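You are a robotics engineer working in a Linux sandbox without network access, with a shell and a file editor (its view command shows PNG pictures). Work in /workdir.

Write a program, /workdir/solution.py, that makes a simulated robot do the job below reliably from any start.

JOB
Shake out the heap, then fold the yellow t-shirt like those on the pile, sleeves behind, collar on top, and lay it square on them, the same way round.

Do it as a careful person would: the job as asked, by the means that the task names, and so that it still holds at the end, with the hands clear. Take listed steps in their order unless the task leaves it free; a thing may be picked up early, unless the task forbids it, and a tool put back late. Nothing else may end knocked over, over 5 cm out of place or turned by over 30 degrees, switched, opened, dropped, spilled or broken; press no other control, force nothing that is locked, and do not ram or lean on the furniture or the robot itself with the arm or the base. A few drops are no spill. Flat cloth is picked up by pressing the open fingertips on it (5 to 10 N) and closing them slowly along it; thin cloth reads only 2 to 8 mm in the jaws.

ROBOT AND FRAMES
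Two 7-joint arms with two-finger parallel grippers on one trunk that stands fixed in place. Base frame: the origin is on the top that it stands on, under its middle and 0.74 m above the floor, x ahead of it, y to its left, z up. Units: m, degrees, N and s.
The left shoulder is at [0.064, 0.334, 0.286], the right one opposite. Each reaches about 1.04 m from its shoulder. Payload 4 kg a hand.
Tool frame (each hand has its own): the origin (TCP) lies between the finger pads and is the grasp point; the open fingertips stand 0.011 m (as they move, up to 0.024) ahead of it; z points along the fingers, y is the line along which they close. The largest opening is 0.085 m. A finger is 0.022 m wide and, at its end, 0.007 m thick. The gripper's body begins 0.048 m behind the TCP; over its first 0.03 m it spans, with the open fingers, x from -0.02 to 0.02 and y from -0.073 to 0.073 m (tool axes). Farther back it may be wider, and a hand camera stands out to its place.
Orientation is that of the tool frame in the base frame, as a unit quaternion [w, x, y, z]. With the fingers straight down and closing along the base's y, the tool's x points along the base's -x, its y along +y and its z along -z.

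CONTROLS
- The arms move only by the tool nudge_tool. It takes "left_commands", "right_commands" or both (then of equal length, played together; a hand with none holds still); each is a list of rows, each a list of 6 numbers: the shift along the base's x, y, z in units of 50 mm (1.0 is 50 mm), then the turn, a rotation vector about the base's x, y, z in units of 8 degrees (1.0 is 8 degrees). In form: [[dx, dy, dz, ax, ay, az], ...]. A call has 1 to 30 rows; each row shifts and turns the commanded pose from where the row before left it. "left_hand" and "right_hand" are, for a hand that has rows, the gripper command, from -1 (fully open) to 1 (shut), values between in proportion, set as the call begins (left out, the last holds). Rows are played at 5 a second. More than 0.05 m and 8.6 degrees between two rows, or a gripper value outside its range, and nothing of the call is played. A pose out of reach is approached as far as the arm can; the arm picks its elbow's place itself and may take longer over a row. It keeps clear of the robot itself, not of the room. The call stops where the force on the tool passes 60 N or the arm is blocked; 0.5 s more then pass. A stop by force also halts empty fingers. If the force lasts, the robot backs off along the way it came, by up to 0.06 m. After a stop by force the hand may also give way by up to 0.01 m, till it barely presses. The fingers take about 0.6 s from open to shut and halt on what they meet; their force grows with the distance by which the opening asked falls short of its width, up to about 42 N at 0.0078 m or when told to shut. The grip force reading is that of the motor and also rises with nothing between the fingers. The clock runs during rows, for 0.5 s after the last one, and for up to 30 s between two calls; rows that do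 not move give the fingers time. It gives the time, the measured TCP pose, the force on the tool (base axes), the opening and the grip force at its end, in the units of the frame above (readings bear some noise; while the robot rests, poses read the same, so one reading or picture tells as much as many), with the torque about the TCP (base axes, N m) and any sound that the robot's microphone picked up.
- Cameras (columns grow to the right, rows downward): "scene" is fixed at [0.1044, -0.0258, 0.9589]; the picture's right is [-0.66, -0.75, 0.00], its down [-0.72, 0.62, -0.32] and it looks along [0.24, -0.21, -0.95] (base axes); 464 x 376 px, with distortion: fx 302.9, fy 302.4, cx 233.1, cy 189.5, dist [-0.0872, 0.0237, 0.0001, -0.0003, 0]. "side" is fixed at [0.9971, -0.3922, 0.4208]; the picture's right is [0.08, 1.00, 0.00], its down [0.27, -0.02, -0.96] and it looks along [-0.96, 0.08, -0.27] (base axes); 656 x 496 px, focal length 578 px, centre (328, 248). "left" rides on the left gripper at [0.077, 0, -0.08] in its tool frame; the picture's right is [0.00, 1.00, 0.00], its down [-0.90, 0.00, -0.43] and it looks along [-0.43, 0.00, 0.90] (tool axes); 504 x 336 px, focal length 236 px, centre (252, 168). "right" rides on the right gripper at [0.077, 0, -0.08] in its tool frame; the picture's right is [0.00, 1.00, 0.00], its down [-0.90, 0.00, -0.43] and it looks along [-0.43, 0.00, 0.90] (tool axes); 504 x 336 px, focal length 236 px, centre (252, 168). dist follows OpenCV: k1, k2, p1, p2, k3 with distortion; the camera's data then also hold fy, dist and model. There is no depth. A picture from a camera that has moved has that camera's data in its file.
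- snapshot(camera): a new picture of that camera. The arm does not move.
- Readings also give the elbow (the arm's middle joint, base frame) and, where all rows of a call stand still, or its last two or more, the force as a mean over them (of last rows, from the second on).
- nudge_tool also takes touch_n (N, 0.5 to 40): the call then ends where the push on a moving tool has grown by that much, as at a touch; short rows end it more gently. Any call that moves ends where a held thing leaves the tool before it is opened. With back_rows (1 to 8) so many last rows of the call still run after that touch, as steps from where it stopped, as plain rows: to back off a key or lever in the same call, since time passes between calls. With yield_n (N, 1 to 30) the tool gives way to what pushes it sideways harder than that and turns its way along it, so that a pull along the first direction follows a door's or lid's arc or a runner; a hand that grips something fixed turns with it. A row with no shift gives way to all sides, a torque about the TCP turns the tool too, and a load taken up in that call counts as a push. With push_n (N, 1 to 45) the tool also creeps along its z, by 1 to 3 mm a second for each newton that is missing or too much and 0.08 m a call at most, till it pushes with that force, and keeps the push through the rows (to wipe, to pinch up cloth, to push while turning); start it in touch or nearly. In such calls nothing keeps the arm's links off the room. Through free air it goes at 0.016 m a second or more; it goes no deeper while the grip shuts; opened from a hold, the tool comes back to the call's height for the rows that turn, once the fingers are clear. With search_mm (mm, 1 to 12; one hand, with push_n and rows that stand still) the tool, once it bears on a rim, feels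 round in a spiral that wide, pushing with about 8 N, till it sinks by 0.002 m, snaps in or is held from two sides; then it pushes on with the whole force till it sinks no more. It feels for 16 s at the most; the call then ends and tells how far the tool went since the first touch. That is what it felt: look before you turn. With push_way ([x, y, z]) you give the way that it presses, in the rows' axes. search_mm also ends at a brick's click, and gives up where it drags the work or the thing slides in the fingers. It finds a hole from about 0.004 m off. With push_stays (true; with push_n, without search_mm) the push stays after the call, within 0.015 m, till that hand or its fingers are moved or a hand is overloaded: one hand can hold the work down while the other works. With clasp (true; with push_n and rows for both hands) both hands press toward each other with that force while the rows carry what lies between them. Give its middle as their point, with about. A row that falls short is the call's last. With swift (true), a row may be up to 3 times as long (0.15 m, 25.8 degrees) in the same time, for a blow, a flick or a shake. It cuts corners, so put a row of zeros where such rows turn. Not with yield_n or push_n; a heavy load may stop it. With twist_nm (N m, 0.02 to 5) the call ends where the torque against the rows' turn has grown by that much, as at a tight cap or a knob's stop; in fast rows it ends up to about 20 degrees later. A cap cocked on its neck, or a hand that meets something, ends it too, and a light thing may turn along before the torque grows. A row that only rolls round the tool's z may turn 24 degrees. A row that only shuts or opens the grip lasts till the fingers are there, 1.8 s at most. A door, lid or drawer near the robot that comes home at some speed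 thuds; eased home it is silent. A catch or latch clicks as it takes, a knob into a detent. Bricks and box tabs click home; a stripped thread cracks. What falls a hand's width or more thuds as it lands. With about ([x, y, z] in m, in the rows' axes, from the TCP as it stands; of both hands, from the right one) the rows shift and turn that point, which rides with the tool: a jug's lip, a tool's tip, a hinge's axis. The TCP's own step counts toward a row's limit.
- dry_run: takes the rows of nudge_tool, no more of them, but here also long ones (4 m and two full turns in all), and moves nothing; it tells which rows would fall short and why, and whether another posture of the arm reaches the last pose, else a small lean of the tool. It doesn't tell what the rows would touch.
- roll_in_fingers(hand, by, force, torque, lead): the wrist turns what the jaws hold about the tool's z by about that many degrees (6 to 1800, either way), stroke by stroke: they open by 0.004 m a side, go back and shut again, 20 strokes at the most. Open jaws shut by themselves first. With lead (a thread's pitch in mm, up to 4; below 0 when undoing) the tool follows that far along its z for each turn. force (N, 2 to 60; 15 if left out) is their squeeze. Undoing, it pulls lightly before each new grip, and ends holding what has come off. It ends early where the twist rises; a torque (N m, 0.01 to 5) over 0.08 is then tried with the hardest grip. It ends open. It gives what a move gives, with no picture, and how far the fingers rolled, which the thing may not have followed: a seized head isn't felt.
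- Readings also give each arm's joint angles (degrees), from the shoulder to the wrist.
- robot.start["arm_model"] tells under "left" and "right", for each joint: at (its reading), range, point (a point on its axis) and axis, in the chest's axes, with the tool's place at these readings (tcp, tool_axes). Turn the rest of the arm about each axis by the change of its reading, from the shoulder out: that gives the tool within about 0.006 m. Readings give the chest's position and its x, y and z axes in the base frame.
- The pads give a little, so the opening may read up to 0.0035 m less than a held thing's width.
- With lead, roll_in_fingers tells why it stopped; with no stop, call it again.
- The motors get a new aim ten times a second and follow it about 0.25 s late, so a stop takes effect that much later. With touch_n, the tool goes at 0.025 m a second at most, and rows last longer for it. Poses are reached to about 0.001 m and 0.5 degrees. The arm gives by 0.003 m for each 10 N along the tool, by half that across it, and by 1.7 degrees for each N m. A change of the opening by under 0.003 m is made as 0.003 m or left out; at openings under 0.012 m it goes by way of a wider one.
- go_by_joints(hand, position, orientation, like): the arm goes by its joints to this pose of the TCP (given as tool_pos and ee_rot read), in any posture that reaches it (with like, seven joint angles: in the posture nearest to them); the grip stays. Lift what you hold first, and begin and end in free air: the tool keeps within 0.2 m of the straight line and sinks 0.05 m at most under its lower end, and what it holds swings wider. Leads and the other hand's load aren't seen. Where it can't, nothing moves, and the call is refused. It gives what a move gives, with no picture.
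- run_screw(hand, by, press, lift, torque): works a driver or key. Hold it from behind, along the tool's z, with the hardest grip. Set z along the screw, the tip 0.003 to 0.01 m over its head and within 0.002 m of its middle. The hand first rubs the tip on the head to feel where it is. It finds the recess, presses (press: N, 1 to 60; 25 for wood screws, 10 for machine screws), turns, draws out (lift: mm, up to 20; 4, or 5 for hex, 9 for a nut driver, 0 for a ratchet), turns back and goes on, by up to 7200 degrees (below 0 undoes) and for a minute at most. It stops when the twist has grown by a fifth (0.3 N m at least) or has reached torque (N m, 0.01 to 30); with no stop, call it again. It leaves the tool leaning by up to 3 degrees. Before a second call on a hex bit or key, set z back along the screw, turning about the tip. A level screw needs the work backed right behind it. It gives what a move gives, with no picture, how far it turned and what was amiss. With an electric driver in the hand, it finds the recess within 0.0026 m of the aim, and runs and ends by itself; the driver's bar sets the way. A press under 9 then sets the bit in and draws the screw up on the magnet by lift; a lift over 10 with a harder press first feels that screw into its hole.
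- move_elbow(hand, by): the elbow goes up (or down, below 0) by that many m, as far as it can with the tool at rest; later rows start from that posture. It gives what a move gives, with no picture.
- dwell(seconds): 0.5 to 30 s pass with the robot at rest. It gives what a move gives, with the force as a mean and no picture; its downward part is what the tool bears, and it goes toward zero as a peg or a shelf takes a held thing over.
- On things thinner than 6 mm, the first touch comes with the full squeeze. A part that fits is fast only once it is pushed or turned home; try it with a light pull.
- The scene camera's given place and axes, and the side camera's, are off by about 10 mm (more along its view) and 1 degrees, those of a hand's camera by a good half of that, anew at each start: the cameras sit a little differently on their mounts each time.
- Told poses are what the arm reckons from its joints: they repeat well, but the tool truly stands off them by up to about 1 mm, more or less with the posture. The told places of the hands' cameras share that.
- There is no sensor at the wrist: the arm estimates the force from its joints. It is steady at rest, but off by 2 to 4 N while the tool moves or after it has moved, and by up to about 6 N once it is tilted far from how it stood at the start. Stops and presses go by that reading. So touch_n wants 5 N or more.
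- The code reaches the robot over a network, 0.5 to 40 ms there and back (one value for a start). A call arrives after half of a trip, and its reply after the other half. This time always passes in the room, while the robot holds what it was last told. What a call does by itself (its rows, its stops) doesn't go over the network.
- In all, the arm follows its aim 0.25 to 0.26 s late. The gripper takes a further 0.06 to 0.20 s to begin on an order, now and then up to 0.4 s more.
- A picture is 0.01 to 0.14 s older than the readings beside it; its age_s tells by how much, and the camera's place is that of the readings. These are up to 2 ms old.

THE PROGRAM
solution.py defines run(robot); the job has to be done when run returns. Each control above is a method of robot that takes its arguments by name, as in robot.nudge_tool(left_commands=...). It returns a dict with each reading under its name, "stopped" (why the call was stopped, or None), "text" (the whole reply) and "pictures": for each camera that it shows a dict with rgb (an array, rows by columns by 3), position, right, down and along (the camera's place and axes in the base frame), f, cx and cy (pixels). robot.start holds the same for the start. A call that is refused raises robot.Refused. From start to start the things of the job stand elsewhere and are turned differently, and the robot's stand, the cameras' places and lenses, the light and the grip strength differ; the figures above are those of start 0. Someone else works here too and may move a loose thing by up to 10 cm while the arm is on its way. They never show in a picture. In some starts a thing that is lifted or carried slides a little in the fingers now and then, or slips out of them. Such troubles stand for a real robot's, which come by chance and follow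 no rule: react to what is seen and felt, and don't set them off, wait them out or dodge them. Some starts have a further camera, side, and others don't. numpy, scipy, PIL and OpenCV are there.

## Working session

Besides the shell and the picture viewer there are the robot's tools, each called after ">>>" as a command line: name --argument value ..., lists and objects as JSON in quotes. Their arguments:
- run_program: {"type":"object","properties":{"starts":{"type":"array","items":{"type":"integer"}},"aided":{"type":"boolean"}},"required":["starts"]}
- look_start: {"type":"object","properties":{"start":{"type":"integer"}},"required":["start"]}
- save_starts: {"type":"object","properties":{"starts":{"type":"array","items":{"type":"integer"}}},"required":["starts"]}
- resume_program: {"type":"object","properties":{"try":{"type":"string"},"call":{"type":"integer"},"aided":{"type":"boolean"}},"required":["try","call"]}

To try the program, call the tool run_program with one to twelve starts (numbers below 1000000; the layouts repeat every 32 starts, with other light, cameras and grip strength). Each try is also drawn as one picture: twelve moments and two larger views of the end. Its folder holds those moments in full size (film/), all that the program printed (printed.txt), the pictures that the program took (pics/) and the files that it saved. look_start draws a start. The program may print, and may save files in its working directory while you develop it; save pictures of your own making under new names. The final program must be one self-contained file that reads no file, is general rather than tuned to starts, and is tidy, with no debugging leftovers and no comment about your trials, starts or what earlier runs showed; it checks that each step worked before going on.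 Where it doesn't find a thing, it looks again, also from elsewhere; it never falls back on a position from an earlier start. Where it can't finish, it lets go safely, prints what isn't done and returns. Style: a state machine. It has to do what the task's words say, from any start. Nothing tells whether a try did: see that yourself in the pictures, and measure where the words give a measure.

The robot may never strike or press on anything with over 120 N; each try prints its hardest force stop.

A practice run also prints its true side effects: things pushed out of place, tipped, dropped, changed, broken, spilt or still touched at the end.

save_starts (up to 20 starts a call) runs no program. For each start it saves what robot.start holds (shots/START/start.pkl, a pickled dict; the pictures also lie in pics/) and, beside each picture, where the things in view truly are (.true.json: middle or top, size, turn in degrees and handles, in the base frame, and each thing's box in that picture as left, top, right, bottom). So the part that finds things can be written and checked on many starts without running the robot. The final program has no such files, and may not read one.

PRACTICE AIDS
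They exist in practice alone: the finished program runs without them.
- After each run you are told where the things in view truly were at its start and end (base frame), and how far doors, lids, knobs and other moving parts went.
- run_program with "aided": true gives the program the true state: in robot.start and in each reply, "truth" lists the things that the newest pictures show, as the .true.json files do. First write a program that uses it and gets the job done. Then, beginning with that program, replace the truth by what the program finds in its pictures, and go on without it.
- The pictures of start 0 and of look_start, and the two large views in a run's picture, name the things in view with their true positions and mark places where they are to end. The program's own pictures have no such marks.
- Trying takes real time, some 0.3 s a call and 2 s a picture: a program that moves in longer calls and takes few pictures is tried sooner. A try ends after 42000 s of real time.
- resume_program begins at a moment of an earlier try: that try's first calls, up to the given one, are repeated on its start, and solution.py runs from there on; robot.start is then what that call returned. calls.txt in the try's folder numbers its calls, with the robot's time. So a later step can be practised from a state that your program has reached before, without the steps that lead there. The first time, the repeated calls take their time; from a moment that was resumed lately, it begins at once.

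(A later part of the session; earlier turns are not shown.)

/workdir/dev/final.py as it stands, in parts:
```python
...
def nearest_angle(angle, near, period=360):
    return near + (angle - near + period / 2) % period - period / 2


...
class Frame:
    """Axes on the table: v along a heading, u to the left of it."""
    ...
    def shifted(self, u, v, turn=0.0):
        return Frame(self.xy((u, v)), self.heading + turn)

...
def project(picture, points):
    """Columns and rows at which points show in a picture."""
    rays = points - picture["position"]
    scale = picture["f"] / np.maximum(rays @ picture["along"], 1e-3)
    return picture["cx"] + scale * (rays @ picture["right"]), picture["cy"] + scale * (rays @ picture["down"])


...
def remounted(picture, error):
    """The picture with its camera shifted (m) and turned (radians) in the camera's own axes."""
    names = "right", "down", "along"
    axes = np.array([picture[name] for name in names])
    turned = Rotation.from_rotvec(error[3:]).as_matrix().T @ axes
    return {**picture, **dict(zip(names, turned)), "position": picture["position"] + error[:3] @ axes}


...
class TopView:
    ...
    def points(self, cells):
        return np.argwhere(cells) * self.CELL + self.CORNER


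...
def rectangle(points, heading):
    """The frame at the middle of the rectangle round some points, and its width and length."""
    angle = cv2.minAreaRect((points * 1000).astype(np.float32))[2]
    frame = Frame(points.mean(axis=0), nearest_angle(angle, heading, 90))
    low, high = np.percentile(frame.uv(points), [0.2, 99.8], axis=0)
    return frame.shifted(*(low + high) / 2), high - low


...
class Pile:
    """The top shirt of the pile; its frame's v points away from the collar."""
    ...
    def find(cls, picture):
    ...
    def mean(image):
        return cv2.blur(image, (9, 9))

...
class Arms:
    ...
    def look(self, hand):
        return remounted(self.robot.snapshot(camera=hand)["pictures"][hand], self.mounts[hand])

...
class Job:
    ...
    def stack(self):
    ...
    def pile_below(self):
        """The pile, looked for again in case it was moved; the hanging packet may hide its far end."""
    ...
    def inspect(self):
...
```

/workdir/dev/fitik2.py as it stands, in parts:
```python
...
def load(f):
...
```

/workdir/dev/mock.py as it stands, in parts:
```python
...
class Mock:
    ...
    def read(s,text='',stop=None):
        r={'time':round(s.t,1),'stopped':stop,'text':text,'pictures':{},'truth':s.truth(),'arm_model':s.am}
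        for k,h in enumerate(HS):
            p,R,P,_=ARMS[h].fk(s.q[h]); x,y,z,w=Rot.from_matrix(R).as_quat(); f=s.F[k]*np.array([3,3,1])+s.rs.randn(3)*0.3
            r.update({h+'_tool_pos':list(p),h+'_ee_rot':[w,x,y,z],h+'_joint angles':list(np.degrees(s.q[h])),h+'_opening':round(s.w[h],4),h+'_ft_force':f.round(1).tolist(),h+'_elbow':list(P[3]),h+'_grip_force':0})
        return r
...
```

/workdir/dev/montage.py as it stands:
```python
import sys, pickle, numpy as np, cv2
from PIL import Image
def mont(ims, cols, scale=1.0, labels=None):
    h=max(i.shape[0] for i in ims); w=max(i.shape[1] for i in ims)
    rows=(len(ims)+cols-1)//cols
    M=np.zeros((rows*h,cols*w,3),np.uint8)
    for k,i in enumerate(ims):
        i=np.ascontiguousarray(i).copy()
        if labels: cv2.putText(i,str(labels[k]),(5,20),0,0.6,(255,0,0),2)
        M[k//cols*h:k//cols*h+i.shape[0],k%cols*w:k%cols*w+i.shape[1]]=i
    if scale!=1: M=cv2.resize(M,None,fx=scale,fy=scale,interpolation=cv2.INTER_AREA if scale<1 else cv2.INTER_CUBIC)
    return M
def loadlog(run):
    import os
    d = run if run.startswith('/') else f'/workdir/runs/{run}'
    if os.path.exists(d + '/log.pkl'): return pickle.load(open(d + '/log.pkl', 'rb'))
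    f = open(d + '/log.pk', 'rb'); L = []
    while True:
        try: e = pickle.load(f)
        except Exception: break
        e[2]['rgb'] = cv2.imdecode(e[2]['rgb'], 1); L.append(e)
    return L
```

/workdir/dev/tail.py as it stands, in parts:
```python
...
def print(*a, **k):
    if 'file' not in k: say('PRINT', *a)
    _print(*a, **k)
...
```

```bash
cd /workdir; sed -n 830,1220p dev/final.py
```

```text
        for _ in range(5):
            arms.move({holder: [level(holder, HANG_X, 0, top)], seeker: [view()]}, {seeker: OPEN})
            arms.expect_hold(holder)
            picture = arms.look(seeker)
            end = lowest_pixel(picture)
            if end is None:
                eye, top = min(eye + 0.07, 0.4), max(top - 0.05, 0.52)
            elif end[1] < 45:
                eye += 0.05
            elif end[1] > 175:
                eye, top = max(eye - 0.04, 0.2), min(top + 0.04, 0.85)
            else:
                pictures = [self.look_when_still(seeker, end)]
                for x, z in ((0.07, 0.015), (-0.07, -0.015)):
                    arms.move({seeker: [view(x, z)]}, step=0.075)
                    pictures.append(arms.look(seeker))
                if all(lowest_pixel(picture) is not None for picture in pictures):
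                    return lowest_tail(hanging_surface(pictures))
        raise Setback("the lowest point of the hanging shirt was not found")

    def look_when_still(self, hand, end):
        """A picture of the hanging shirt once its end has stopped swinging."""
        for _ in range(5):
            self.arms.wait(0.6)
            picture = self.arms.look(hand)
            before, end = end, lowest_pixel(picture)
            if end is None or np.linalg.norm(end - before) < 2.5:
                break
        return picture

    # ---- spreading

    def over_front(self, x, z, lean, yaws):
        """Poses of both hands that hold the shirt spread across the table."""
        right = min(-0.15 - self.span / 2, -0.345) if self.span < 0.47 else -0.345
        return {hand: pose(x, right + self.span * (hand == "left"), z, yaws[hand], lean, -20 * SIGN[hand])
                for hand in HANDS}

    def spread(self, paths, yaws):
        """Go on from some paths to hold the shirt just taut, above the table's front."""
        ends = self.over_front(0.54, 0.47, 20, yaws)
        self.arms.move({hand: paths[hand] + [ends[hand]] for hand in HANDS})
        self.arms.expect_hold(*HANDS)
        self.ease_span(6)

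    def ease_span(self, limit):
        """Hold the shirt less wide from now on if it pulls harder than a limit."""
        tension = self.arms.tension()
        if tension > limit:
            self.span -= min((tension - limit / 2) / CLOTH_STIFFNESS, 0.03)

    def lay_out(self):
        arms = self.arms
        yaws = {hand: arms.pose(hand)[3] for hand in HANDS}
        arms.shake(HANDS, 0.09)
        # Held by its sleeves it is drawn farther, for the whole hem to come onto the table.
        last = (0.16, 0.06, -30) if self.visits[State.TAKE_TIPS] else (0.215, 0.06, -22)
        way = [self.over_front(*point, yaws) for point in
               [(0.63, 0.41, 25), (0.62, 0.27, 15), (0.5, 0.17, 5), (0.36, 0.11, -5), last]]
        way[-1]["right"][2] = 0.03
        arms.move({hand: [places[hand] for places in way] for hand in HANDS}, step=0.07)
        arms.expect_hold(*HANDS)
        line = Frame((arms.pose("left")[:2] + arms.pose("right")[:2]) / 2, 0)
        arms.grip(["right"], 0.03)
        arms.move({"right": [arms.pose("right") + shift for shift in (pose(0.02, -0.03, 0.05), pose(0.05, 0, 0.15))]
                   + [self.TABLE_VIEW]}, {"right": OPEN})
        arms.unwind(["right"])
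        shirt = self.see_shirt()
        outlines = {"both": BY_TIPS, "right": BY_HEM_CORNER_AND_TIP, "left": BY_HEM_CORNER_AND_TIP * [-1, 1]}
        fits = {tip: shirt.fit(outline, line) for tip, outline in outlines.items()}
        tip = min(fits, key=lambda key: fits[key][0])
        misfit, frame = fits[tip]
        if misfit > 0.011:
            raise Setback("the laid shirt shows no known outline")
        if tip == "both":
            self.face_up = self.face_up and not shirt.shows_print(self.pile)
            self.targets = {hand: (frame.xy((HEM[0] * SIGN[hand], TIP[1])), frame.heading + 45 * SIGN[hand])
                            for hand in HANDS}
            return State.TAKE_HEM
        self.face_up = shirt.shows_print(self.pile)
        self.targets = {OTHER[tip]: (frame.xy(outlines[tip][3]), frame.heading - 28 * SIGN[tip])}
        if tip == "right":
            self.targets["right"] = (frame.xy(outlines[tip][-1] + (0.02, 0.03)), frame.heading - 90)
        return State.TAKE_TIPS

    def release_left(self):
        if self.arms.holds("left"):
            self.arms.grip(["left"], 0.03)

    def take_corners(self, place_for, via, slack=None):
        """Pinch the target corners, after a second look at each from just above it."""
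        def places():
            return {hand: place_for(hand, self.on_table(point - 0.013 * unit(outward)), outward)
                    for hand, (point, outward) in self.targets.items()}

        self.aim(dict.fromkeys(self.targets, self.shirt), 0.07)
        self.arms.hover(places(), 0.038, via, height=0.08)
        self.aim({hand: Shirt(self.arms.look(hand), 0.005) for hand in self.targets}, 0.035)
        self.arms.pinch(places(), slack)

    def aim(self, shirts, radius):
        for hand, (point, outward) in self.targets.items():
            corner = shirts[hand].corner(point, outward, radius)
            if corner is None:
                raise Setback("a corner is not where it should be")
            self.targets[hand] = corner, outward

    @staticmethod
    def on_table(point):
        return np.array([min(point[0], TABLE_FRONT - 0.018), max(point[1], TABLE_RIGHT + 0.018)])

    def take_tips(self):
        arms = self.arms
        if self.visits[State.TAKE_TIPS] > 3:
            raise Setback("taking the sleeve tips does not bare the hem")
        if "left" in self.targets:
            self.release_left()
        self.take_corners(pinch_pose, {hand: [self.clear_of_table(hand)] for hand in self.targets})
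        arms.expect_hold(*HANDS)
        here = {hand: arms.pose(hand) for hand in HANDS}
        self.span = np.clip(np.linalg.norm(here["left"][:2] - here["right"][:2]), 0.4, 0.46)
        self.spread({hand: [raised(here[hand], 0.12)] for hand in HANDS}, {hand: here[hand][3] for hand in HANDS})
        return State.LAY_OUT

    def take_hem(self):
        arms = self.arms
        self.release_left()
        across = self.targets["left"][0] - self.targets["right"][0]
        hem = Frame((0, 0), nearest_angle(heading_of(across) - 90, 0))
        self.take_corners(lambda hand, point, _: pose(*point, 0, hem.heading - 45 * SIGN[hand]),
                          {hand: [self.clear_of_table(hand)] for hand in HANDS},
                          {hand: -0.012 * SIGN[hand] * hem.axes[0] for hand in HANDS})
        arms.expect_hold(*HANDS)
        left, right = arms.pose("left")[:2], arms.pose("right")[:2]
        if not 0.25 < np.linalg.norm(left - right) < 0.34:
            raise Setback("the corners taken are not those of the hem")
        hem, self.span = Frame((left + right) / 2, hem.heading), 2 * HEM[0] - 0.044
        up = self.by_hem(hem, [(-0.02, 0.18, 70, 10, 0)])
        aloft = self.by_hem(self.workplace().shifted(0, 0.39), [(0, 0.5, 90, 35, 0)])
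        if abs(hem.heading) > 45:
            turning = self.by_hem(Frame((0.42, -0.08), hem.heading / 2), [(0, 0.42, 90, 15, 0)])
            up = {hand: up[hand] + turning[hand] for hand in HANDS}
        arms.move({hand: up[hand] + aloft[hand] for hand in HANDS}, step=0.08)
        arms.shake(HANDS, 0.07)
        self.ease_span(4)
        return State.TURN_OVER if self.face_up else State.DRAPE

    def by_hem(self, frame, way):
        """Paths of the hands that hold the hem: rows of v, z, inward yaw, lean and extra width."""
        return {hand: [frame.pose(SIGN[hand] * (self.span / 2 + wider), v, z, -yaw * SIGN[hand], 0, lean)
                       for v, z, yaw, lean, wider in way] for hand in HANDS}

    def turn_over(self):
        arms = self.arms
        frame = Frame((0.36, -0.11), 75)
        turning = self.by_hem(Frame((0.43, -0.02), 40), [(0, 0.48, 90, 30, 0)])
        laying = self.by_hem(frame, [(0.25, 0.4, 85, 35, 0), (0.26, 0.29, 85, 20, 0), (0.18, 0.14, 95, 0, 0),
                                     (0.09, 0.06, 105, -15, 0), (0.035, 0.02, 110, -25, -0.003)])
        arms.move({hand: turning[hand] + laying[hand] for hand in HANDS}, step=0.07)
        arms.expect_hold(*HANDS)
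        arms.let_go(self.by_hem(frame, [(0.025, 0.024, 110, -27, 0.008), (0, 0.02, 110, -27, 0.024),
                                        (0, 0.1, 110, -27, 0.024)]))
        self.step_back()
        self.see_shirt()
        hem = frame.shifted(0, 0, 180)
        self.targets = {hand: (hem.xy((HEM[0] * SIGN[hand], 0)), hem.heading + 45 * SIGN[hand]) for hand in HANDS}
        self.face_up = False
        return State.TAKE_HEM

    def drape(self):
        arms, frame = self.arms, self.workplace()
        arms.move(self.by_hem(frame, [(0.52, 0.48, 90, 35, 0), (0.51, 0.28, 90, 15, 0), (0.38, 0.16, 100, 0, 0),
                                      (0.2, 0.08, 120, -15, 0), (0.1, 0.045, 135, -25, 0),
                                      (0.035, 0.018, 135, -33, -0.003)]), step=0.07)
        arms.expect_hold(*HANDS)
        arms.let_go(self.by_hem(frame, [(0.025, 0.024, 135, -33, 0.008), (0.007, 0.02, 135, -36, 0.022),
                                        (0.01, 0.045, 135, -36, 0.019), (0.05, 0.12, 135, -33, 0.01)]))
        self.step_back()
        self.see_pile()
        shirt = self.see_shirt()
        body = shirt.body_frame(frame.heading)
        widths = [np.ptp(shirt.span(body, v)) for v in np.arange(0.04, 0.25, 0.03)]
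        if min(widths) < 0.32 or max(widths) > 0.38:
            raise Setback("the shirt does not lie flat")
        cuffs = {hand: self.cuff(body, SIGN[hand]) for hand in HANDS}
        self.face_up = shirt.shows_print(self.pile)
        if not self.face_up and min(u for u, _ in cuffs.values()) > 0.205:
            return State.FOLD_LEFT
        self.targets = {hand: (body.xy((u * SIGN[hand], v)), body.heading + 75 * SIGN[hand])
                        for hand, (u, v) in cuffs.items()}
        return State.TAKE_TIPS

    # ---- folding

    def cuff(self, body, sign):
        """How far out (u) a sleeve reaches, at the place (v) where it is best pinched."""
        uv = body.uv(self.shirt.points[self.shirt.points[:, 0] < TABLE_FRONT + 0.01]) * [sign, 1]
        uv = uv[uv[:, 1] > ARMPIT[1]]
        if len(uv) == 0:
            raise Setback("the shirt is shorter than it should be")
        v = uv[np.argmax(uv @ [0.97, 0.24]), 1] - 0.022
        return (self.shirt.span(body, v) * sign).max(), v

    def fold_left(self):
        self.fold_side(1)
        return State.FOLD_RIGHT

    def fold_right(self):
        self.fold_side(-1)
        return State.FOLD_HALF

    def fold_side(self, sign):
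        """Fold one side in: the left hand takes its hem corner and the right hand its cuff."""
        arms, shirt = self.arms, self.shirt
        body = shirt.body_frame(self.workplace().heading)
        stations = np.arange(0.04, 0.25, 0.01)
        half_width = np.polyfit(stations, [np.ptp(shirt.span(body, v)) / 2 for v in stations], 1)
        strip = self.pile.size[0]
        flap = HEM[0] - strip / 2
        holds = {"left": ((shirt.span(body, 0.035) * sign).max(), 0.028), "right": self.cuff(body, sign)}
        # Leans along the shirt, at the start and at the end, that keep the two arms apart.
        leans = {"left": (-15, -15), "right": (0, 0)} if sign > 0 else {"left": (-27, -12), "right": (0, -12)}
        starts, folds, strokes = {}, {}, {}
        for hand, (edge, v) in holds.items():
            half = np.polyval(half_width, v)
            # The second flap makes up for half of what the first one left too wide or too narrow.
            crease = half - (flap if sign > 0 else (flap + 2 * half - strip) / 2)
            start = edge - 0.004
            while self.pile.gap(body.xy((sign * start, v))) < 0.028 and start > half + 0.01:
                start -= 0.005
            while np.linalg.norm(body.xy((sign * (start + 0.025), v)) - SHOULDER["right"][:2]) < BASE_CLEARANCE:
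                start, v = start - 0.002, v + 0.004
            end = 2 * crease - start + 0.011
            arch = min(0.04, 0.02 + 0.15 * (start - end))
            way = [(start, 0, 0), (start - 0.008, 0.7 * arch, 0), (start - 0.03, arch, 7), (end + 0.02, arch, 35),
                   (end, 0.018, 35), (end - 0.012, 0.026, 35), (end - 0.03, 0.032, 35), (end - 0.03, 0.12, 35)]
            path = [body.pose(sign * u, v, z, 0, sign * lean, np.interp(lean, (0, 35), leans[hand]))
                    for u, z, lean in way]
            starts[hand], folds[hand], strokes[hand] = path[0], path[1:5], path[5:]
        arms.hover(starts, 0.036, {"left": [body.pose(0.2, 0.1, 0.22, 0, 0, -15)],
                                   "right": [body.pose(0.15 * sign, 0.37, 0.3)]})
        arms.pinch(starts)
        arms.expect_hold(*HANDS)
        arms.move(folds, step=0.04, turn=8)
        arms.let_go(strokes)
        self.step_back()
        shirt = self.see_shirt()
        body = shirt.body_frame(body.heading)
        reach = max((shirt.span(body, v) * sign).max() for v in np.arange(0.02, 0.39, 0.02))
        if reach > (strip if sign < 0 else strip + flap) / 2 + 0.025:
            raise Setback("the side has not stayed folded in")

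    def fold_half(self):
        arms, shirt = self.arms, self.shirt
        body = shirt.body_frame(self.workplace().heading)
        right_edge, left_edge = shirt.span(body, 0.025)
        body = body.shifted((left_edge + right_edge) / 2, 0)
        half = max((left_edge - right_edge) / 2 - 0.022, 0.076)
        start = leaned_into_reach("right", body.pose(-half, 0.006, 0, -90, -12), body.heading + 90)
        lean = body.axes[0] @ start[4:]

        def paths(frame, way):
            """Rows of v, z, leans and extra width; the left hand is turned for its camera to miss the right one."""
            return {hand: [frame.pose(SIGN[hand] * (half + wider), v, z, -90 - turn, lean_u,
                                      lean_v + lean_u * np.tan(np.radians(turn)))
                           for v, z, lean_u, lean_v, wider in way] for hand, turn in (("left", 28), ("right", 0))}

        above, down = (paths(body, [row]) for row in [(0.12, 0.25, lean, 0, 0), (0.006, 0, lean, 0, 0)])
        starts = {hand: down[hand][0] for hand in HANDS}
        arms.hover(starts, 0.04, above)
        arms.pinch(starts)
        arms.expect_hold(*HANDS)
        # Lifting the hem straight up draws the collar in from over the table's edge.
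        arms.move(paths(body, [(0.012, 0.05, lean, 0, 0.002), (0.02, 0.165, lean, 0, 0.004),
                               (0.06, 0.165, lean, 0, 0.004), (0.24, 0.135, 0, 0, 0.004)]), step=0.045, turn=8)
        arms.expect_hold(*HANDS)
        # The hem is laid a little short of the shoulders, so that a finger can get at each half.
        shoulders = self.shoulder_frame(body)
        arms.move(paths(shoulders, [(-0.085, 0.09, 0, -5, 0.004), (-0.043, 0.035, 0, -15, 0.004)]),
                  step=0.045, turn=8)
        arms.let_go(paths(shoulders, [(-0.031, 0.036, 0, -15, 0.004), (-0.006, 0.034, 0, -10, 0.004),
                                      (-0.006, 0.13, 0, 0, 0.004)]))
        self.step_back(self.PACKET_VIEW)
        self.see_shirt(0.01)
        self.visits[State.STACK] = 0
        return State.STACK

    def shoulder_frame(self, body):
        """The frame between the strip's shoulders, as the hands see them on their way."""
        return shoulder_line(np.vstack([Shirt(self.arms.look(hand), 0.006).points for hand in HANDS]), body, 0.3)

    # ---- stacking

    def stack(self):
        arms, pile = self.arms, self.see_pile()
        packet, size = rectangle(self.shirt.points, self.workplace().heading)
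        if np.abs(size - pile.size).max() > 0.05:
            raise Setback("the packet has not the size of those on the pile")
        grip = shoulder_line(self.shirt.points, packet, 0).shifted(0, -0.031)
        hanging = size[1] / 2 + packet.uv(grip.origin)[1] - 0.021

        def paths(frame, way):
            """Rows of v, z and the right hand's inward lean."""
            return {hand: [leaned_into_reach(hand, frame.pose(sign * SHOULDER_U, v, z, 90, lean if sign < 0 else -5, -4),
                                             frame.heading) for v, z, lean in way] for hand, sign in SIGN.items()}

        starts = {hand: path[0] for hand, path in paths(grip, [(0, 0.004, 8)]).items()}
        arms.hover(starts, 0.042, paths(grip, [(0, 0.22, 8)]))
        arms.pinch(starts)
        arms.expect_hold(*HANDS)
        arms.move(paths(grip, [(-0.01, 0.06, 10), (-0.06, 0.14, 12), (-0.13, 0.18, 15)]), step=0.045, turn=8)
        arms.expect_hold(*HANDS)
        left_behind = grip.uv(np.vstack([Shirt(arms.look(hand), 0.006).points for hand in HANDS]))
        if (np.abs(left_behind) < (0.12, 0.03)).all(axis=1).sum() > 300:
            if self.visits[State.STACK] > 2:
                raise Setback("the packet's lower half does not come along")
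            arms.move(paths(grip, [(-0.06, 0.1, 12), (-0.012, 0.035, 10)]), step=0.045, turn=8)
            arms.let_go(paths(grip, [(0, 0.036, 10), (0.025, 0.034, 10), (0.025, 0.13, 10)]))
            self.step_back(self.PACKET_VIEW)
            self.see_shirt(0.01)
            return State.STACK
        landing = -0.003, hanging / 2 + 0.032
        up, over = paths(grip, [(-0.15, 0.29, 20)]), paths(pile.frame.shifted(*landing), [(0.008, 0.3, 22)])
        arms.move({hand: up[hand] + over[hand] for hand in HANDS}, step=0.05)
        far = self.pile_below().frame.shifted(*landing)
        arms.move(paths(far, [(0.008, 0.3, 22), (0.008, PILE_TOP + hanging + 0.005, 22)]), step=0.04, turn=8)
        arms.expect_hold(*HANDS)
        arms.move(paths(far, [(-part * hanging, PILE_TOP + 0.025 + (1 - part) ** 0.85 * (hanging - 0.02), 22)
                              for part in (0.25, 0.5, 0.75, 1)]), step=0.035, turn=8)
        arms.let_go(paths(far, [(-hanging - 0.02, 0.064, 22), (-hanging - 0.06, 0.062, 22),
                                (-hanging - 0.06, 0.15, 22)]), 0.034)
        return State.INSPECT

    def pile_below(self):
        """The pile, looked for again in case it was moved; the hanging packet may hide its far end."""
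        seen = Pile.find(self.arms.look("left"))
        if seen:
            frame = seen.frame.shifted(0, (self.pile.size[1] - seen.size[1]) / 2)
            if np.linalg.norm(frame.origin - self.pile.frame.origin) > 0.015:
                self.pile = Pile(frame, self.pile.size)
        return self.pile

    def inspect(self):
        self.step_back()
        pile = self.pile
        shirt = Shirt(self.arms.look("left"), PILE_TOP + 0.008)
        if shirt.area < 0.02:
            raise Setback("the shirt is not on the pile")
        edges = np.percentile(pile.frame.uv(shirt.points), [0.2, 99.8], axis=0)
        if np.abs(edges - [-pile.size / 2, pile.size / 2]).max() > 0.025 or not shirt.shows_print():
            raise Setback("the shirt does not lie square on the pile")
        return State.DONE

    # ---- setbacks

    def recover(self):
        arms = self.arms
        holding = [hand for hand in HANDS if arms.holds(hand)]
        if not holding:
            return State.SURVEY
        self.holder, self.grabs, self.drop = self.holder if self.holder in holding else holding[0], 1, 0.48
        free = OTHER[self.holder]
        if free in holding:
            arms.grip([free], 0.03)
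        arms.move({hand: [self.clear_of_table(hand)] for hand in HANDS}, {free: OPEN})
        arms.move({self.holder: [level(self.holder, HANG_X, 0.1 * SIGN[self.holder], 0.6, lean=60)],
                   free: [level(free, 0.5, 0.3 * SIGN[free], 0.35, lean=60)]})
        arms.raise_elbows(HANDS)
        return State.REGRASP

    def put_down(self):
        """Lower whatever is held onto the table, let go of it and lift the hands clear."""
        arms = self.arms
        try:
            holding = [hand for hand in HANDS if arms.holds(hand)]
            if holding:
                sides = {hand: 0.12 if len(holding) == 2 else 0 if hand in holding else 0.3 for hand in HANDS}
                arms.move({hand: [self.clear_of_table(hand)] + [pose(0.38, -0.13 + sides[hand] * SIGN[hand], z)
                                                                for z in (0.45, 0.1 if hand in holding else 0.3)]
                           for hand in HANDS})
            arms.grip(HANDS, OPEN)
            self.step_back()
        except Setback as setback:
            print(f"While letting go: {setback}.")


def run(robot):
    Job(robot).run()
```

```bash
cd /workdir; cat dev/tail.py dev/cfg_real.py dev/cfg_mock.py dev/build.sh; cat dev/t2.py
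```

```text
# ======================================================== debug tail (not part of the deliverable)
import os, pickle, time as _time, traceback
_LOG = open('log.txt', 'w')
_PK = open('log.pk', 'wb')
def say(*a): print(*a, file=_LOG, flush=True)
class Halt(Exception): pass
class Spy:
    def __init__(s, robot):
        s.r = robot; s.start = robot.start; s.Refused = robot.Refused; s.n = 0; s.t0 = _time.time(); s.log = []; s.job = None; s.last = robot.start; s.cams = list(robot.start['pictures']) or ['side', 'scene']
    def note(s, name, r, k):
        s.n += 1; s.last = r; a = Arms(s); a.readings = r
        extra = ' '.join(f'{x}={k[x]:.2g}' for x in k if x.endswith(('_hand', '_n')))
        rows = max([len(k[x]) for x in k if x.endswith('commands')] or [0])
        say(s.n, s.job.state.name, name, rows, extra, 't', r.get('time'), 'real %.0f' % (_time.time() - s.t0), 'stop', r.get('stopped'))
        for h in HANDS:
            p = a.pose(h); say('     ', h[0], np.round(p[:3], 3).tolist(), np.round(p[3:]).astype(int).tolist(), r.get(h + '_opening'), r.get(h + '_ft_force'), [round(v) for v in r.get(h + '_joint angles')], 'e', np.round(r[h + '_elbow'], 2).tolist())
        for l in r['text'].split('\n'):
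            if l and not l.startswith(('time', 'left', 'right', 'chest')): say('      #', l)
        return r
    def nudge_tool(s, **k):
        r = s.note('nudge', s.r.nudge_tool(**k), k)
        w = WATCH(s.job.state, k)
        for c in (['side' if 'side' in s.cams else 'scene'] if w is True else w or []): s.snapshot(c, 'w')
        return r
    def dwell(s, **k): return s.note('dwell', s.r.dwell(**k), k)
    def go_by_joints(s, **k):
        try: return s.note('joints', s.r.go_by_joints(**k), k)
        except s.Refused as e: s.n += 1; say(s.n, 'REFUSED', e); raise
    def move_elbow(s, **k): return s.note('elbow', s.r.move_elbow(**k), k)
    def snapshot(s, camera, tag=''):
        r = s.r.snapshot(camera=camera); s.n += 1; r = dict(r); truth = r.pop('truth', None)
        say(s.n, 'snap', camera, tag, 'idx', len(s.log))
        for t in truth or []:
            if 'yellow t' in t['name']: say('      truth', t['own_corners'], t['neck'], t['lies_open'], t['top_z'])
            if 'blue t' in t['name'] and camera == 'left': say('      pile', t['centre'], t['yaw'] - 90)
        pickle.dump((s.job.state.name + tag, camera, dict(remounted(r['pictures'][camera], s.job.arms.mounts[camera]) if camera in HANDS else r['pictures'][camera], rgb=cv2.imencode('.png' if camera in HANDS else '.jpg', r['pictures'][camera]['rgb'])[1]), truth, {k: v for k, v in s.last.items() if k not in ('pictures', 'text')}), _PK); _PK.flush(); s.log.append(0)
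        return r
def _traced(owner, name, show):
    f = owner[name] if isinstance(owner, dict) else getattr(owner, name)
    def g(*a, **k):
        r = f(*a, **k); w = show(r, *a)
        if not (isinstance(w, str) and w == 'ok'): say('   >', name, w)
        return r
    if isinstance(owner, dict): owner[name] = g
    else: setattr(owner, name, g)
_fr = lambda f: '%s %.1f' % (np.round(f.origin, 3).tolist(), f.heading)
_traced(globals(), 'mounting_error', lambda r, *a: None if r is None else (np.round(r[:3] * 1000, 1), np.round(np.degrees(r[3:]), 2)))
_traced(globals(), 'lowest_tail', lambda r, *a: r.round(3))
_traced(globals(), 'rectangle', lambda r, *a: (_fr(r[0]), r[1].round(3)))
_traced(Shirt, 'fit', lambda r, *a: (round(r[0], 4), _fr(r[1]), 'print', len(a[0].bluish)))
_traced(Shirt, 'corner', lambda r, *a: (None if r is None else r.round(3), 'near', np.round(a[1], 3), round(a[2])))
def _prof(sh, f):
    uv = f.uv(sh.points); out = []
    for v in np.arange(0.02, 0.48, 0.05):
        u = uv[np.abs(uv[:, 1] - v) < 0.003, 0]
        if len(u): out.append((int(u.min() * 1000), int(u.max() * 1000)))
    return out
_traced(Shirt, 'body_frame', lambda r, *a: (_fr(r), _prof(a[0], r), 'print', len(a[0].bluish)))
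_traced(globals(), 'shoulder_line', lambda r, *a: _fr(r))
_traced(globals(), 'lowest_pixel', lambda r, *a: None if r is None else r.round(1))
_traced(Job, 'cuff', lambda r, *a: np.round(r, 3))
_traced(Arms, '_misses', lambda r, *a: 'ok' if r[-1] < 0.006 else 'SHORT %.3f at %d of %d' % (r[-1], np.argmin(r), len(r) - 1))
class SpiedJob(Job):
    def step(s):
        say('STATE', s.state.name, 't', s.arms.time, 'face_up', s.face_up, 'span', s.span, 'grabs', s.grabs)
        if os.environ.get('STORE'): s.arms.robot.r.job = {k: (v.name if k == 'state' else (v.frame.origin, v.frame.heading, v.size) if k == 'pile' and v else v) for k, v in s.__dict__.items() if k not in ('arms', 'shirt', 'visits')}; s.arms.robot.r.store(os.environ['STORE'] + '_' + s.state.name)
        s.seen = getattr(s, 'seen', []) + [s.state.name]
        if HALT(s) or s.state.name == os.environ.get('HALT'): raise Halt()
        super().step()
_print = print
def print(*a, **k):
    if 'file' not in k: say('PRINT', *a)
    _print(*a, **k)
def run(robot):
    spy = Spy(robot); job = spy.job = SpiedJob(spy)
    if os.environ.get('RESUME'):
        d = dict(robot.job); d['state'] = State[d['state']]; d['pile'] = d['pile'] and Pile(Frame(*d['pile'][:2]), d['pile'][2]); d['seen'] = []; job.__dict__.update(d)
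        job.shirt = Shirt(job.arms.look('right'))
    try:
        SETUP(job)
        job.run()
    except Halt: print('halted at', job.state.name)
    except Exception: print(traceback.format_exc())
    for c in spy.cams:
        if c in ('side', 'scene'): spy.snapshot(c, 'end')
def WATCH(state, k):
    if state.name == 'STACK': return _CAMS + ['left', 'right']
    return True
def HALT(job):
    real = _time.time() - job.arms.robot.t0
    return (job.state.name == 'RECOVER' and (real > 4500 or 'STACK' in job.seen)) or (real > 9500 and job.state.value < State.FOLD_HALF.value)
def SETUP(job):
    global _CAMS
    _CAMS = [c for c in job.arms.robot.cams if c in ('side', 'scene')]
WATCH = lambda state, k: False
HALT = lambda job: job.seen.count('RECOVER') > int(os.environ.get('REC', 0))
def SETUP(job):
    job.heaped = False
    exec(os.environ.get('DO', ''))
#!/bin/sh
# build.sh cfg out
cd /workdir; cat dev/final.py dev/tail.py dev/cfg_$1.py > $2
from montage import *
from final import *
import pickle,time
E=pickle.load(open('/workdir/dev/mounts.pkl','rb'))
for s in [0,1,2,3,9,10,12,19]:
    L=loadlog(f'015_start{s}')
    for h in HANDS:
        P=[l[2] for l in L if l[1]==h]; t=time.process_time(); e=mounting_error([P[i] for i in (1,8,3,0)]); print(s,h,np.round((e-E[s,h])[:3]*1000,1),np.round(np.degrees((e-E[s,h])[3:]),2),'%.1fs'%(time.process_time()-t))
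    P=[l for l in L if l[1]=='left']
    for k in (0,1,9):
        t=[t for t in P[k][3] if 'blue t' in t['name']][0]; T=Frame(t['centre'][:2],t['yaw']-90); pile=Pile.find(remounted(P[k][2],E[s,'left']))
        print('    ',k,pile and f"du,dv {np.round(T.uv(pile.frame.origin)*1000,1)} dh {pile.frame.heading-T.heading:.1f} size {np.round(pile.size*1000)}")
for s,i in ((2,121),(10,131)):
    L=loadlog(f'014_start{s}'); t=[t for t in L[i][3] if 'blue t' in t['name']][0]; T=Frame(t['centre'][:2],t['yaw']-90); pile=Pile.find(remounted(L[i][2],E[s,'left']))
    print(s,L[i][1],pile and f"du,dv {np.round(T.uv(pile.frame.origin)*1000,1)} dh {pile.frame.heading-T.heading:.1f} size {np.round(pile.size*1000)}")
```

```bash
cd /workdir/dev; cat > t4.py <<'E'
from montage import *
import final
from final import *
import pickle,time
E=pickle.load(open('/workdir/dev/mounts.pkl','rb'))
def r_old(points, heading):
    return cv2.minAreaRect((points * 1000).astype(np.float32))[2]
def r_mom(points, heading):
    z=(points-points.mean(0))@[1,1j]
    return np.degrees(np.angle(-(z**4).sum()))/4
def r_hough(points, heading):
    idx=np.rint((points-points.min(0))/0.002).astype(int)+2
    m=np.zeros(idx.max(0)+3,bool); m[tuple(idx.T)]=True
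    rim=np.argwhere(m&~ndimage.binary_erosion(m))*0.002
    def sharp(a):
        uv=Frame((0,0),a).uv(rim)
        return sum((ndimage.gaussian_filter1d(np.bincount(((c-c.min())/0.0005).astype(int)+20,minlength=900).astype(float),5)**2).sum() for c in uv.T)
    A=np.arange(-45,45,0.5)
    return A[np.argmax([sharp(a) for a in A])]
def r_grad(points, heading):
    idx=np.rint((points-points.min(0))/0.002).astype(int)+15
    m=np.zeros(idx.max(0)+15); m[tuple(idx.T)]=1
    gx,gy=np.gradient(ndimage.gaussian_filter(m,3))
    g=(gx+1j*gy).ravel(); w=np.abs(g)**2; a=np.angle(g)
    e=np.exp(4j*a); t=np.angle((w*e).sum())
    for _ in range(5):
        t=np.angle((w*e*np.exp(4*np.cos(4*a-t))).sum())
    return np.degrees(t)/4
grab=[]
orig=final.rectangle
def spy(points,heading):
    grab.append(points); return orig(points,heading)
final.rectangle=spy
def show(tag,l,e):
    t=[t for t in l[3] if 'blue t' in t['name']]
    if not t: return
    t=t[0]; grab.clear(); Pile.find(remounted(l[2],e))
    if not grab: print(tag,None); return
    r=[nearest_angle(f(grab[0],0)-(t['yaw']-90),0,90) for f in (r_old,r_mom,r_hough,r_grad)]
    print(tag,np.round(r,1)); R.append(r)
R=[]
for s in [0,1,2,3,9,10,12,19]:
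    L=loadlog(f'015_start{s}')
    P=[l for l in L if l[1]=='left']
    for k in (0,1,9): show((s,k),P[k],E[s,'left'])
print(np.sqrt((np.array(R)**2).mean(0)), np.abs(R).max(0))
for s,i in ((2,121),(10,131)):
    L=loadlog(f'014_start{s}'); show((s,i),L[i],E[s,'left'])
E
python3 t4.py
```

```text
(0, 0) [ 0.  -2.3 -3.  -1.3]
(0, 1) [-1.3 -1.7 -3.  -0.8]
(0, 9) [ 0.  -1.8 -3.  -1. ]
(1, 0) [-1.4 -1.9 -3.  -1.2]
(1, 1) [ 1.9 -1.4 -2.5  0.7]
(1, 9) [-1.1 -1.6 -2.5 -1.1]
(2, 0) [-0.4 -1.9 -2.5 -1.6]
(2, 1) [-0.4 -1.5 -2.5 -0.6]
(2, 9) [-0.4 -2.1 -2.5 -1.7]
(3, 0) [-1.5 -1.7 -2.5 -1.1]
(3, 1) [-0.9 -1.5 -2.  -0.4]
(3, 9) [-1.5 -1.8 -2.5 -0.6]
(9, 0) [-0.1 -1.7 -2.5 -1. ]
(9, 1) [-0.9 -1.3 -2.5 -0.9]
(9, 9) [ 0.3 -1.8 -3.  -1.1]
(10, 0) [-1.  -1.7 -3.  -0.4]
(10, 1) [-1.5 -1.8 -3.  -0.6]
(10, 9) [-0.6 -1.5 -3.  -0.5]
(12, 0) [-0.7 -2.3 -2.5 -1.8]
(12, 1) [-0.2 -2.8 -2.5 -2.2]
(12, 9) [-4.5 -2.6 -3.  -3. ]
(19, 0) [ 0.5 -1.9 -2.  -0.9]
(19, 1) [ 0.5 -1.8 -3.  -0.9]
(19, 9) [-0.4 -2.  -2.5 -0.8]
[1.30119892 1.88568715 2.68483395 1.23934814] [4.51044703 2.76391325 3.         2.96108955]
(2, 121) [-8.6 -3.8 -2.  -5.7]
(10, 131) [-4.8 -2.7 -3.5 -1.8]
```

```bash
cd /workdir/dev; cat > t5.py <<'E'
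from montage import *
from final import *
import pickle
E=pickle.load(open('/workdir/dev/mounts.pkl','rb'))
ims=[]
for s in [0,3,12]:
    L=loadlog(f'015_start{s}')
    l=[l for l in L if l[1]=='left'][0]
    for t in l[3]:
        if s==0: print(t)
    t=[t for t in l[3] if 'blue t' in t['name']][0]
    pic=remounted(l[2],E[s,'left'])
    T=Frame(t['centre'][:2],t['yaw']-90)
    g=np.stack(np.meshgrid(np.arange(0.16,-0.16,-0.0007),np.arange(0.17,-0.17,-0.0007)),-1)
    xy=T.xy(g); c,r=project(pic,np.dstack([xy,np.full(xy.shape[:2],0.027)]))
    im=cv2.remap(pic['rgb'],c.astype(np.float32),r.astype(np.float32),cv2.INTER_CUBIC)
    px=lambda uv:(int((0.16-uv[0])/0.0007),int((0.17-uv[1])/0.0007))
    w,h=0.215,0.244
    cv2.rectangle(im,px((w/2,h/2)),px((-w/2,-h/2)),(255,0,0),1)
    ims.append(im)
cv2.imwrite('/workdir/view/a.png',np.hstack(ims)[...,::-1])
E
python3 t5.py
```

```text
{'name': 'yellow t-shirt', 'centre': [0.324, -0.142, 0.035], 'corners': [[0.422, -0.208, 0.01], [0.362, -0.057, 0.01], [0.215, -0.074, 0.004], [0.296, -0.242, 0.006]], 'top_z': 0.127, 'own_corners': [[0.243, -0.138, 0.002], [0.319, -0.119, 0.001], [0.341, -0.24, 0.001], [0.263, -0.069, 0.003]], 'lies_open': 0.17, 'neck': [0.415, -0.195, 0.002]}
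{'name': 'folded blue t-shirt', 'centre': [0.375, 0.314, 0.031], 'size': [0.215, 0.244, 0.021], 'yaw': 90.0, 'tilt': 0, 'foot_top_z': [0.021, 0.041]}
{'name': 'folded green t-shirt', 'centre': [0.367, 0.311, 0.01], 'size': [0.215, 0.244, 0.021], 'yaw': 87.0, 'tilt': 0, 'foot_top_z': [-0.002, 0.022]}
```

View /workdir/view/a.png

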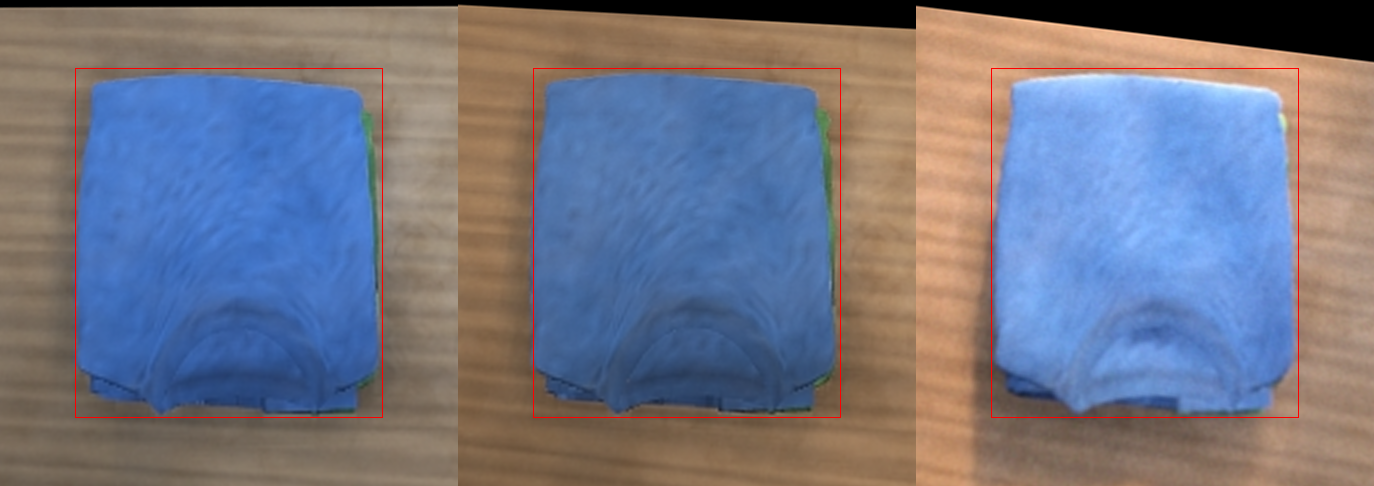

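```bash
cd /workdir; python3 - <<'E'
s=open('dev/final.py').read()
old=s[s.index("    def pile_below(self):"):s.index("    def inspect(self):")]
new='''    def pile_below(self):
        """The pile, looked for again in case it was moved; the hanging packet may hide its far end."""
        known, seen = self.pile, Pile.find(self.arms.look("left"))
        if seen:
            turned = abs(seen.frame.heading - known.frame.heading) > 12
            frame = Frame(seen.frame.origin, (seen if turned else known).frame.heading)
            frame = frame.shifted(0, (known.size[1] - seen.size[1]) / 2)
            if turned or np.linalg.norm(frame.origin - known.frame.origin) > 0.018:
                self.pile = Pile(frame, known.size)
        return self.pile

'''
s=s.replace(old,new)
open('dev/final.py','w').write(s)
E
sh dev/build.sh mock mock/p.py; cd mock; ls; (time timeout 560 python3 ../dev/mock.py /workdir/mock/p.py 3 heap m1) 2>&1 | tail -20
```

```text
h1_LAY_OUT.pkl
h1_PICK_UP.pkl
h1_RECOVER.pkl
h1_REGRASP.pkl
h1_SURVEY.pkl
h1_TAKE_TIPS.pkl
h2_DRAPE.pkl
h2_FOLD_HALF.pkl
h2_FOLD_LEFT.pkl
h2_FOLD_RIGHT.pkl
h2_INSPECT.pkl
h2_LAY_OUT.pkl
h2_PICK_UP.pkl
h2_RECOVER.pkl
h2_REGRASP.pkl
h2_STACK.pkl
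h2_SURVEY.pkl
h2_TAKE_HEM.pkl
h2_TAKE_TIPS.pkl
h3_DRAPE.pkl
h3_FOLD_HALF.pkl
h3_FOLD_LEFT.pkl
h3_FOLD_RIGHT.pkl
h3_INSPECT.pkl
h3_RECOVER.pkl
h3_STACK.pkl
h3_TAKE_HEM.pkl
m.pkl
m1.pkl
m2.pkl
m3.pkl
m4.pkl
m5.pkl
o1.txt
o2.txt
p.py
st1.pkl
st2.pkl
st3.pkl
st4.pkl
st5.pkl
st6.pkl
t1.pkl
INSPECT: the shirt does not lie square on the pile.
halted at RECOVER
m1 sim 158 real 173 x -0.093 0.088 (-.122 .122) y -0.138 0.123 (.1075) z 0.001 0.068 neck [-0.029 -0.033  0.042]
[(91.5, 'OWNBASE right')]

real	3m0.890s
user	3m0.054s
sys	0m1.137s
```

```bash
cd /workdir; grep "STATE\|PRINT\|SHORT\|> fit\|stop [^N]\|mounting" runs/m1/log.txt; grep -n "t 9[01]\.\|t 92\." -A2 runs/m1/log.txt | head -40
```

```text
STATE CALIBRATE t 0 face_up False span None grabs 0
   > mounting_error (array([ 1.6, -0.9,  1.6]), array([-0.54, -0.22, -0.19]))
   > mounting_error (array([-2.9, -1.2,  3.2]), array([ 0.69, -0.04,  0.08]))
STATE SURVEY t 6.7 face_up False span None grabs 0
STATE PICK_UP t 7.8 face_up False span None grabs 0
STATE REGRASP t 19.7 face_up False span None grabs 0
STATE REGRASP t 28.8 face_up False span None grabs 1
STATE REGRASP t 38.9 face_up False span None grabs 2
STATE LAY_OUT t 50.6 face_up False span 0.49 grabs 3
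   > fit (np.float64(0.0224), '[0.102, -0.106] 16.0', 'print', 0)
   > fit (np.float64(0.0156), '[0.14, -0.016] -16.0', 'print', 0)
   > fit (np.float64(0.0052), '[0.151, -0.112] 6.0', 'print', 0)
STATE TAKE_TIPS t 60.0 face_up False span 0.49 grabs 3
STATE LAY_OUT t 67.9 face_up False span 0.40400465689548515 grabs 3
   > fit (np.float64(0.0035), '[0.145, -0.14] 0.0', 'print', 383)
   > fit (np.float64(0.0206), '[0.079, -0.116] 8.0', 'print', 383)
   > fit (np.float64(0.0203), '[0.202, -0.116] -18.0', 'print', 383)
STATE TAKE_HEM t 75.5 face_up False span 0.40400465689548515 grabs 3
STATE DRAPE t 85.8 face_up False span 0.306 grabs 3
STATE FOLD_LEFT t 97.8 face_up False span 0.306 grabs 3
STATE FOLD_RIGHT t 111.2 face_up False span 0.306 grabs 3
STATE FOLD_HALF t 126.2 face_up False span 0.306 grabs 3
STATE STACK t 140.7 face_up False span 0.306 grabs 3
STATE INSPECT t 156.7 face_up False span 0.306 grabs 3
PRINT INSPECT: the shirt does not lie square on the pile.
STATE RECOVER t 158.4 face_up False span 0.306 grabs 3
PRINT halted at RECOVER
311:95 DRAPE nudge 1 left_hand=0.44 right_hand=0.44 t 90.0 real 134 stop None
312-      l [0.14, 0.054, 0.018] [-135, -33, 0] 0.024 [0.3, -0.4, 0.2] [11, 59, -55, 118, 27, 44, 56] e [0.41, 0.27, 0.51]
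313-      r [0.14, -0.246, 0.018] [135, -33, 0] 0.024 [-0.4, 0.5, 0.4] [-5, 44, -31, 138, 15, 34, 96] e [0.35, -0.36, 0.59]
314:96 DRAPE nudge 5  t 91.5 real 134 stop None
315-      l [0.155, 0.067, 0.12] [-135, -33, 0] 0.024 [0.2, -0.2, 0.5] [1, 49, -67, 115, 17, 59, 59] e [0.38, 0.33, 0.56]
316-      r [0.155, -0.259, 0.12] [135, -33, 0] 0.024 [0.1, 0.0, 0.2] [-19, 27, -43, 132, 5, 58, 105] e [0.23, -0.4, 0.66]
```

```bash
cd /workdir; sed -i 's/real > 4500/real > 5500/' dev/cfg_real.py; sh dev/build.sh real solution.py; cp solution.py dev/solution_016.py; python3 -c "import ast;ast.parse(open('solution.py').read())"
```

```text
(no output)
```

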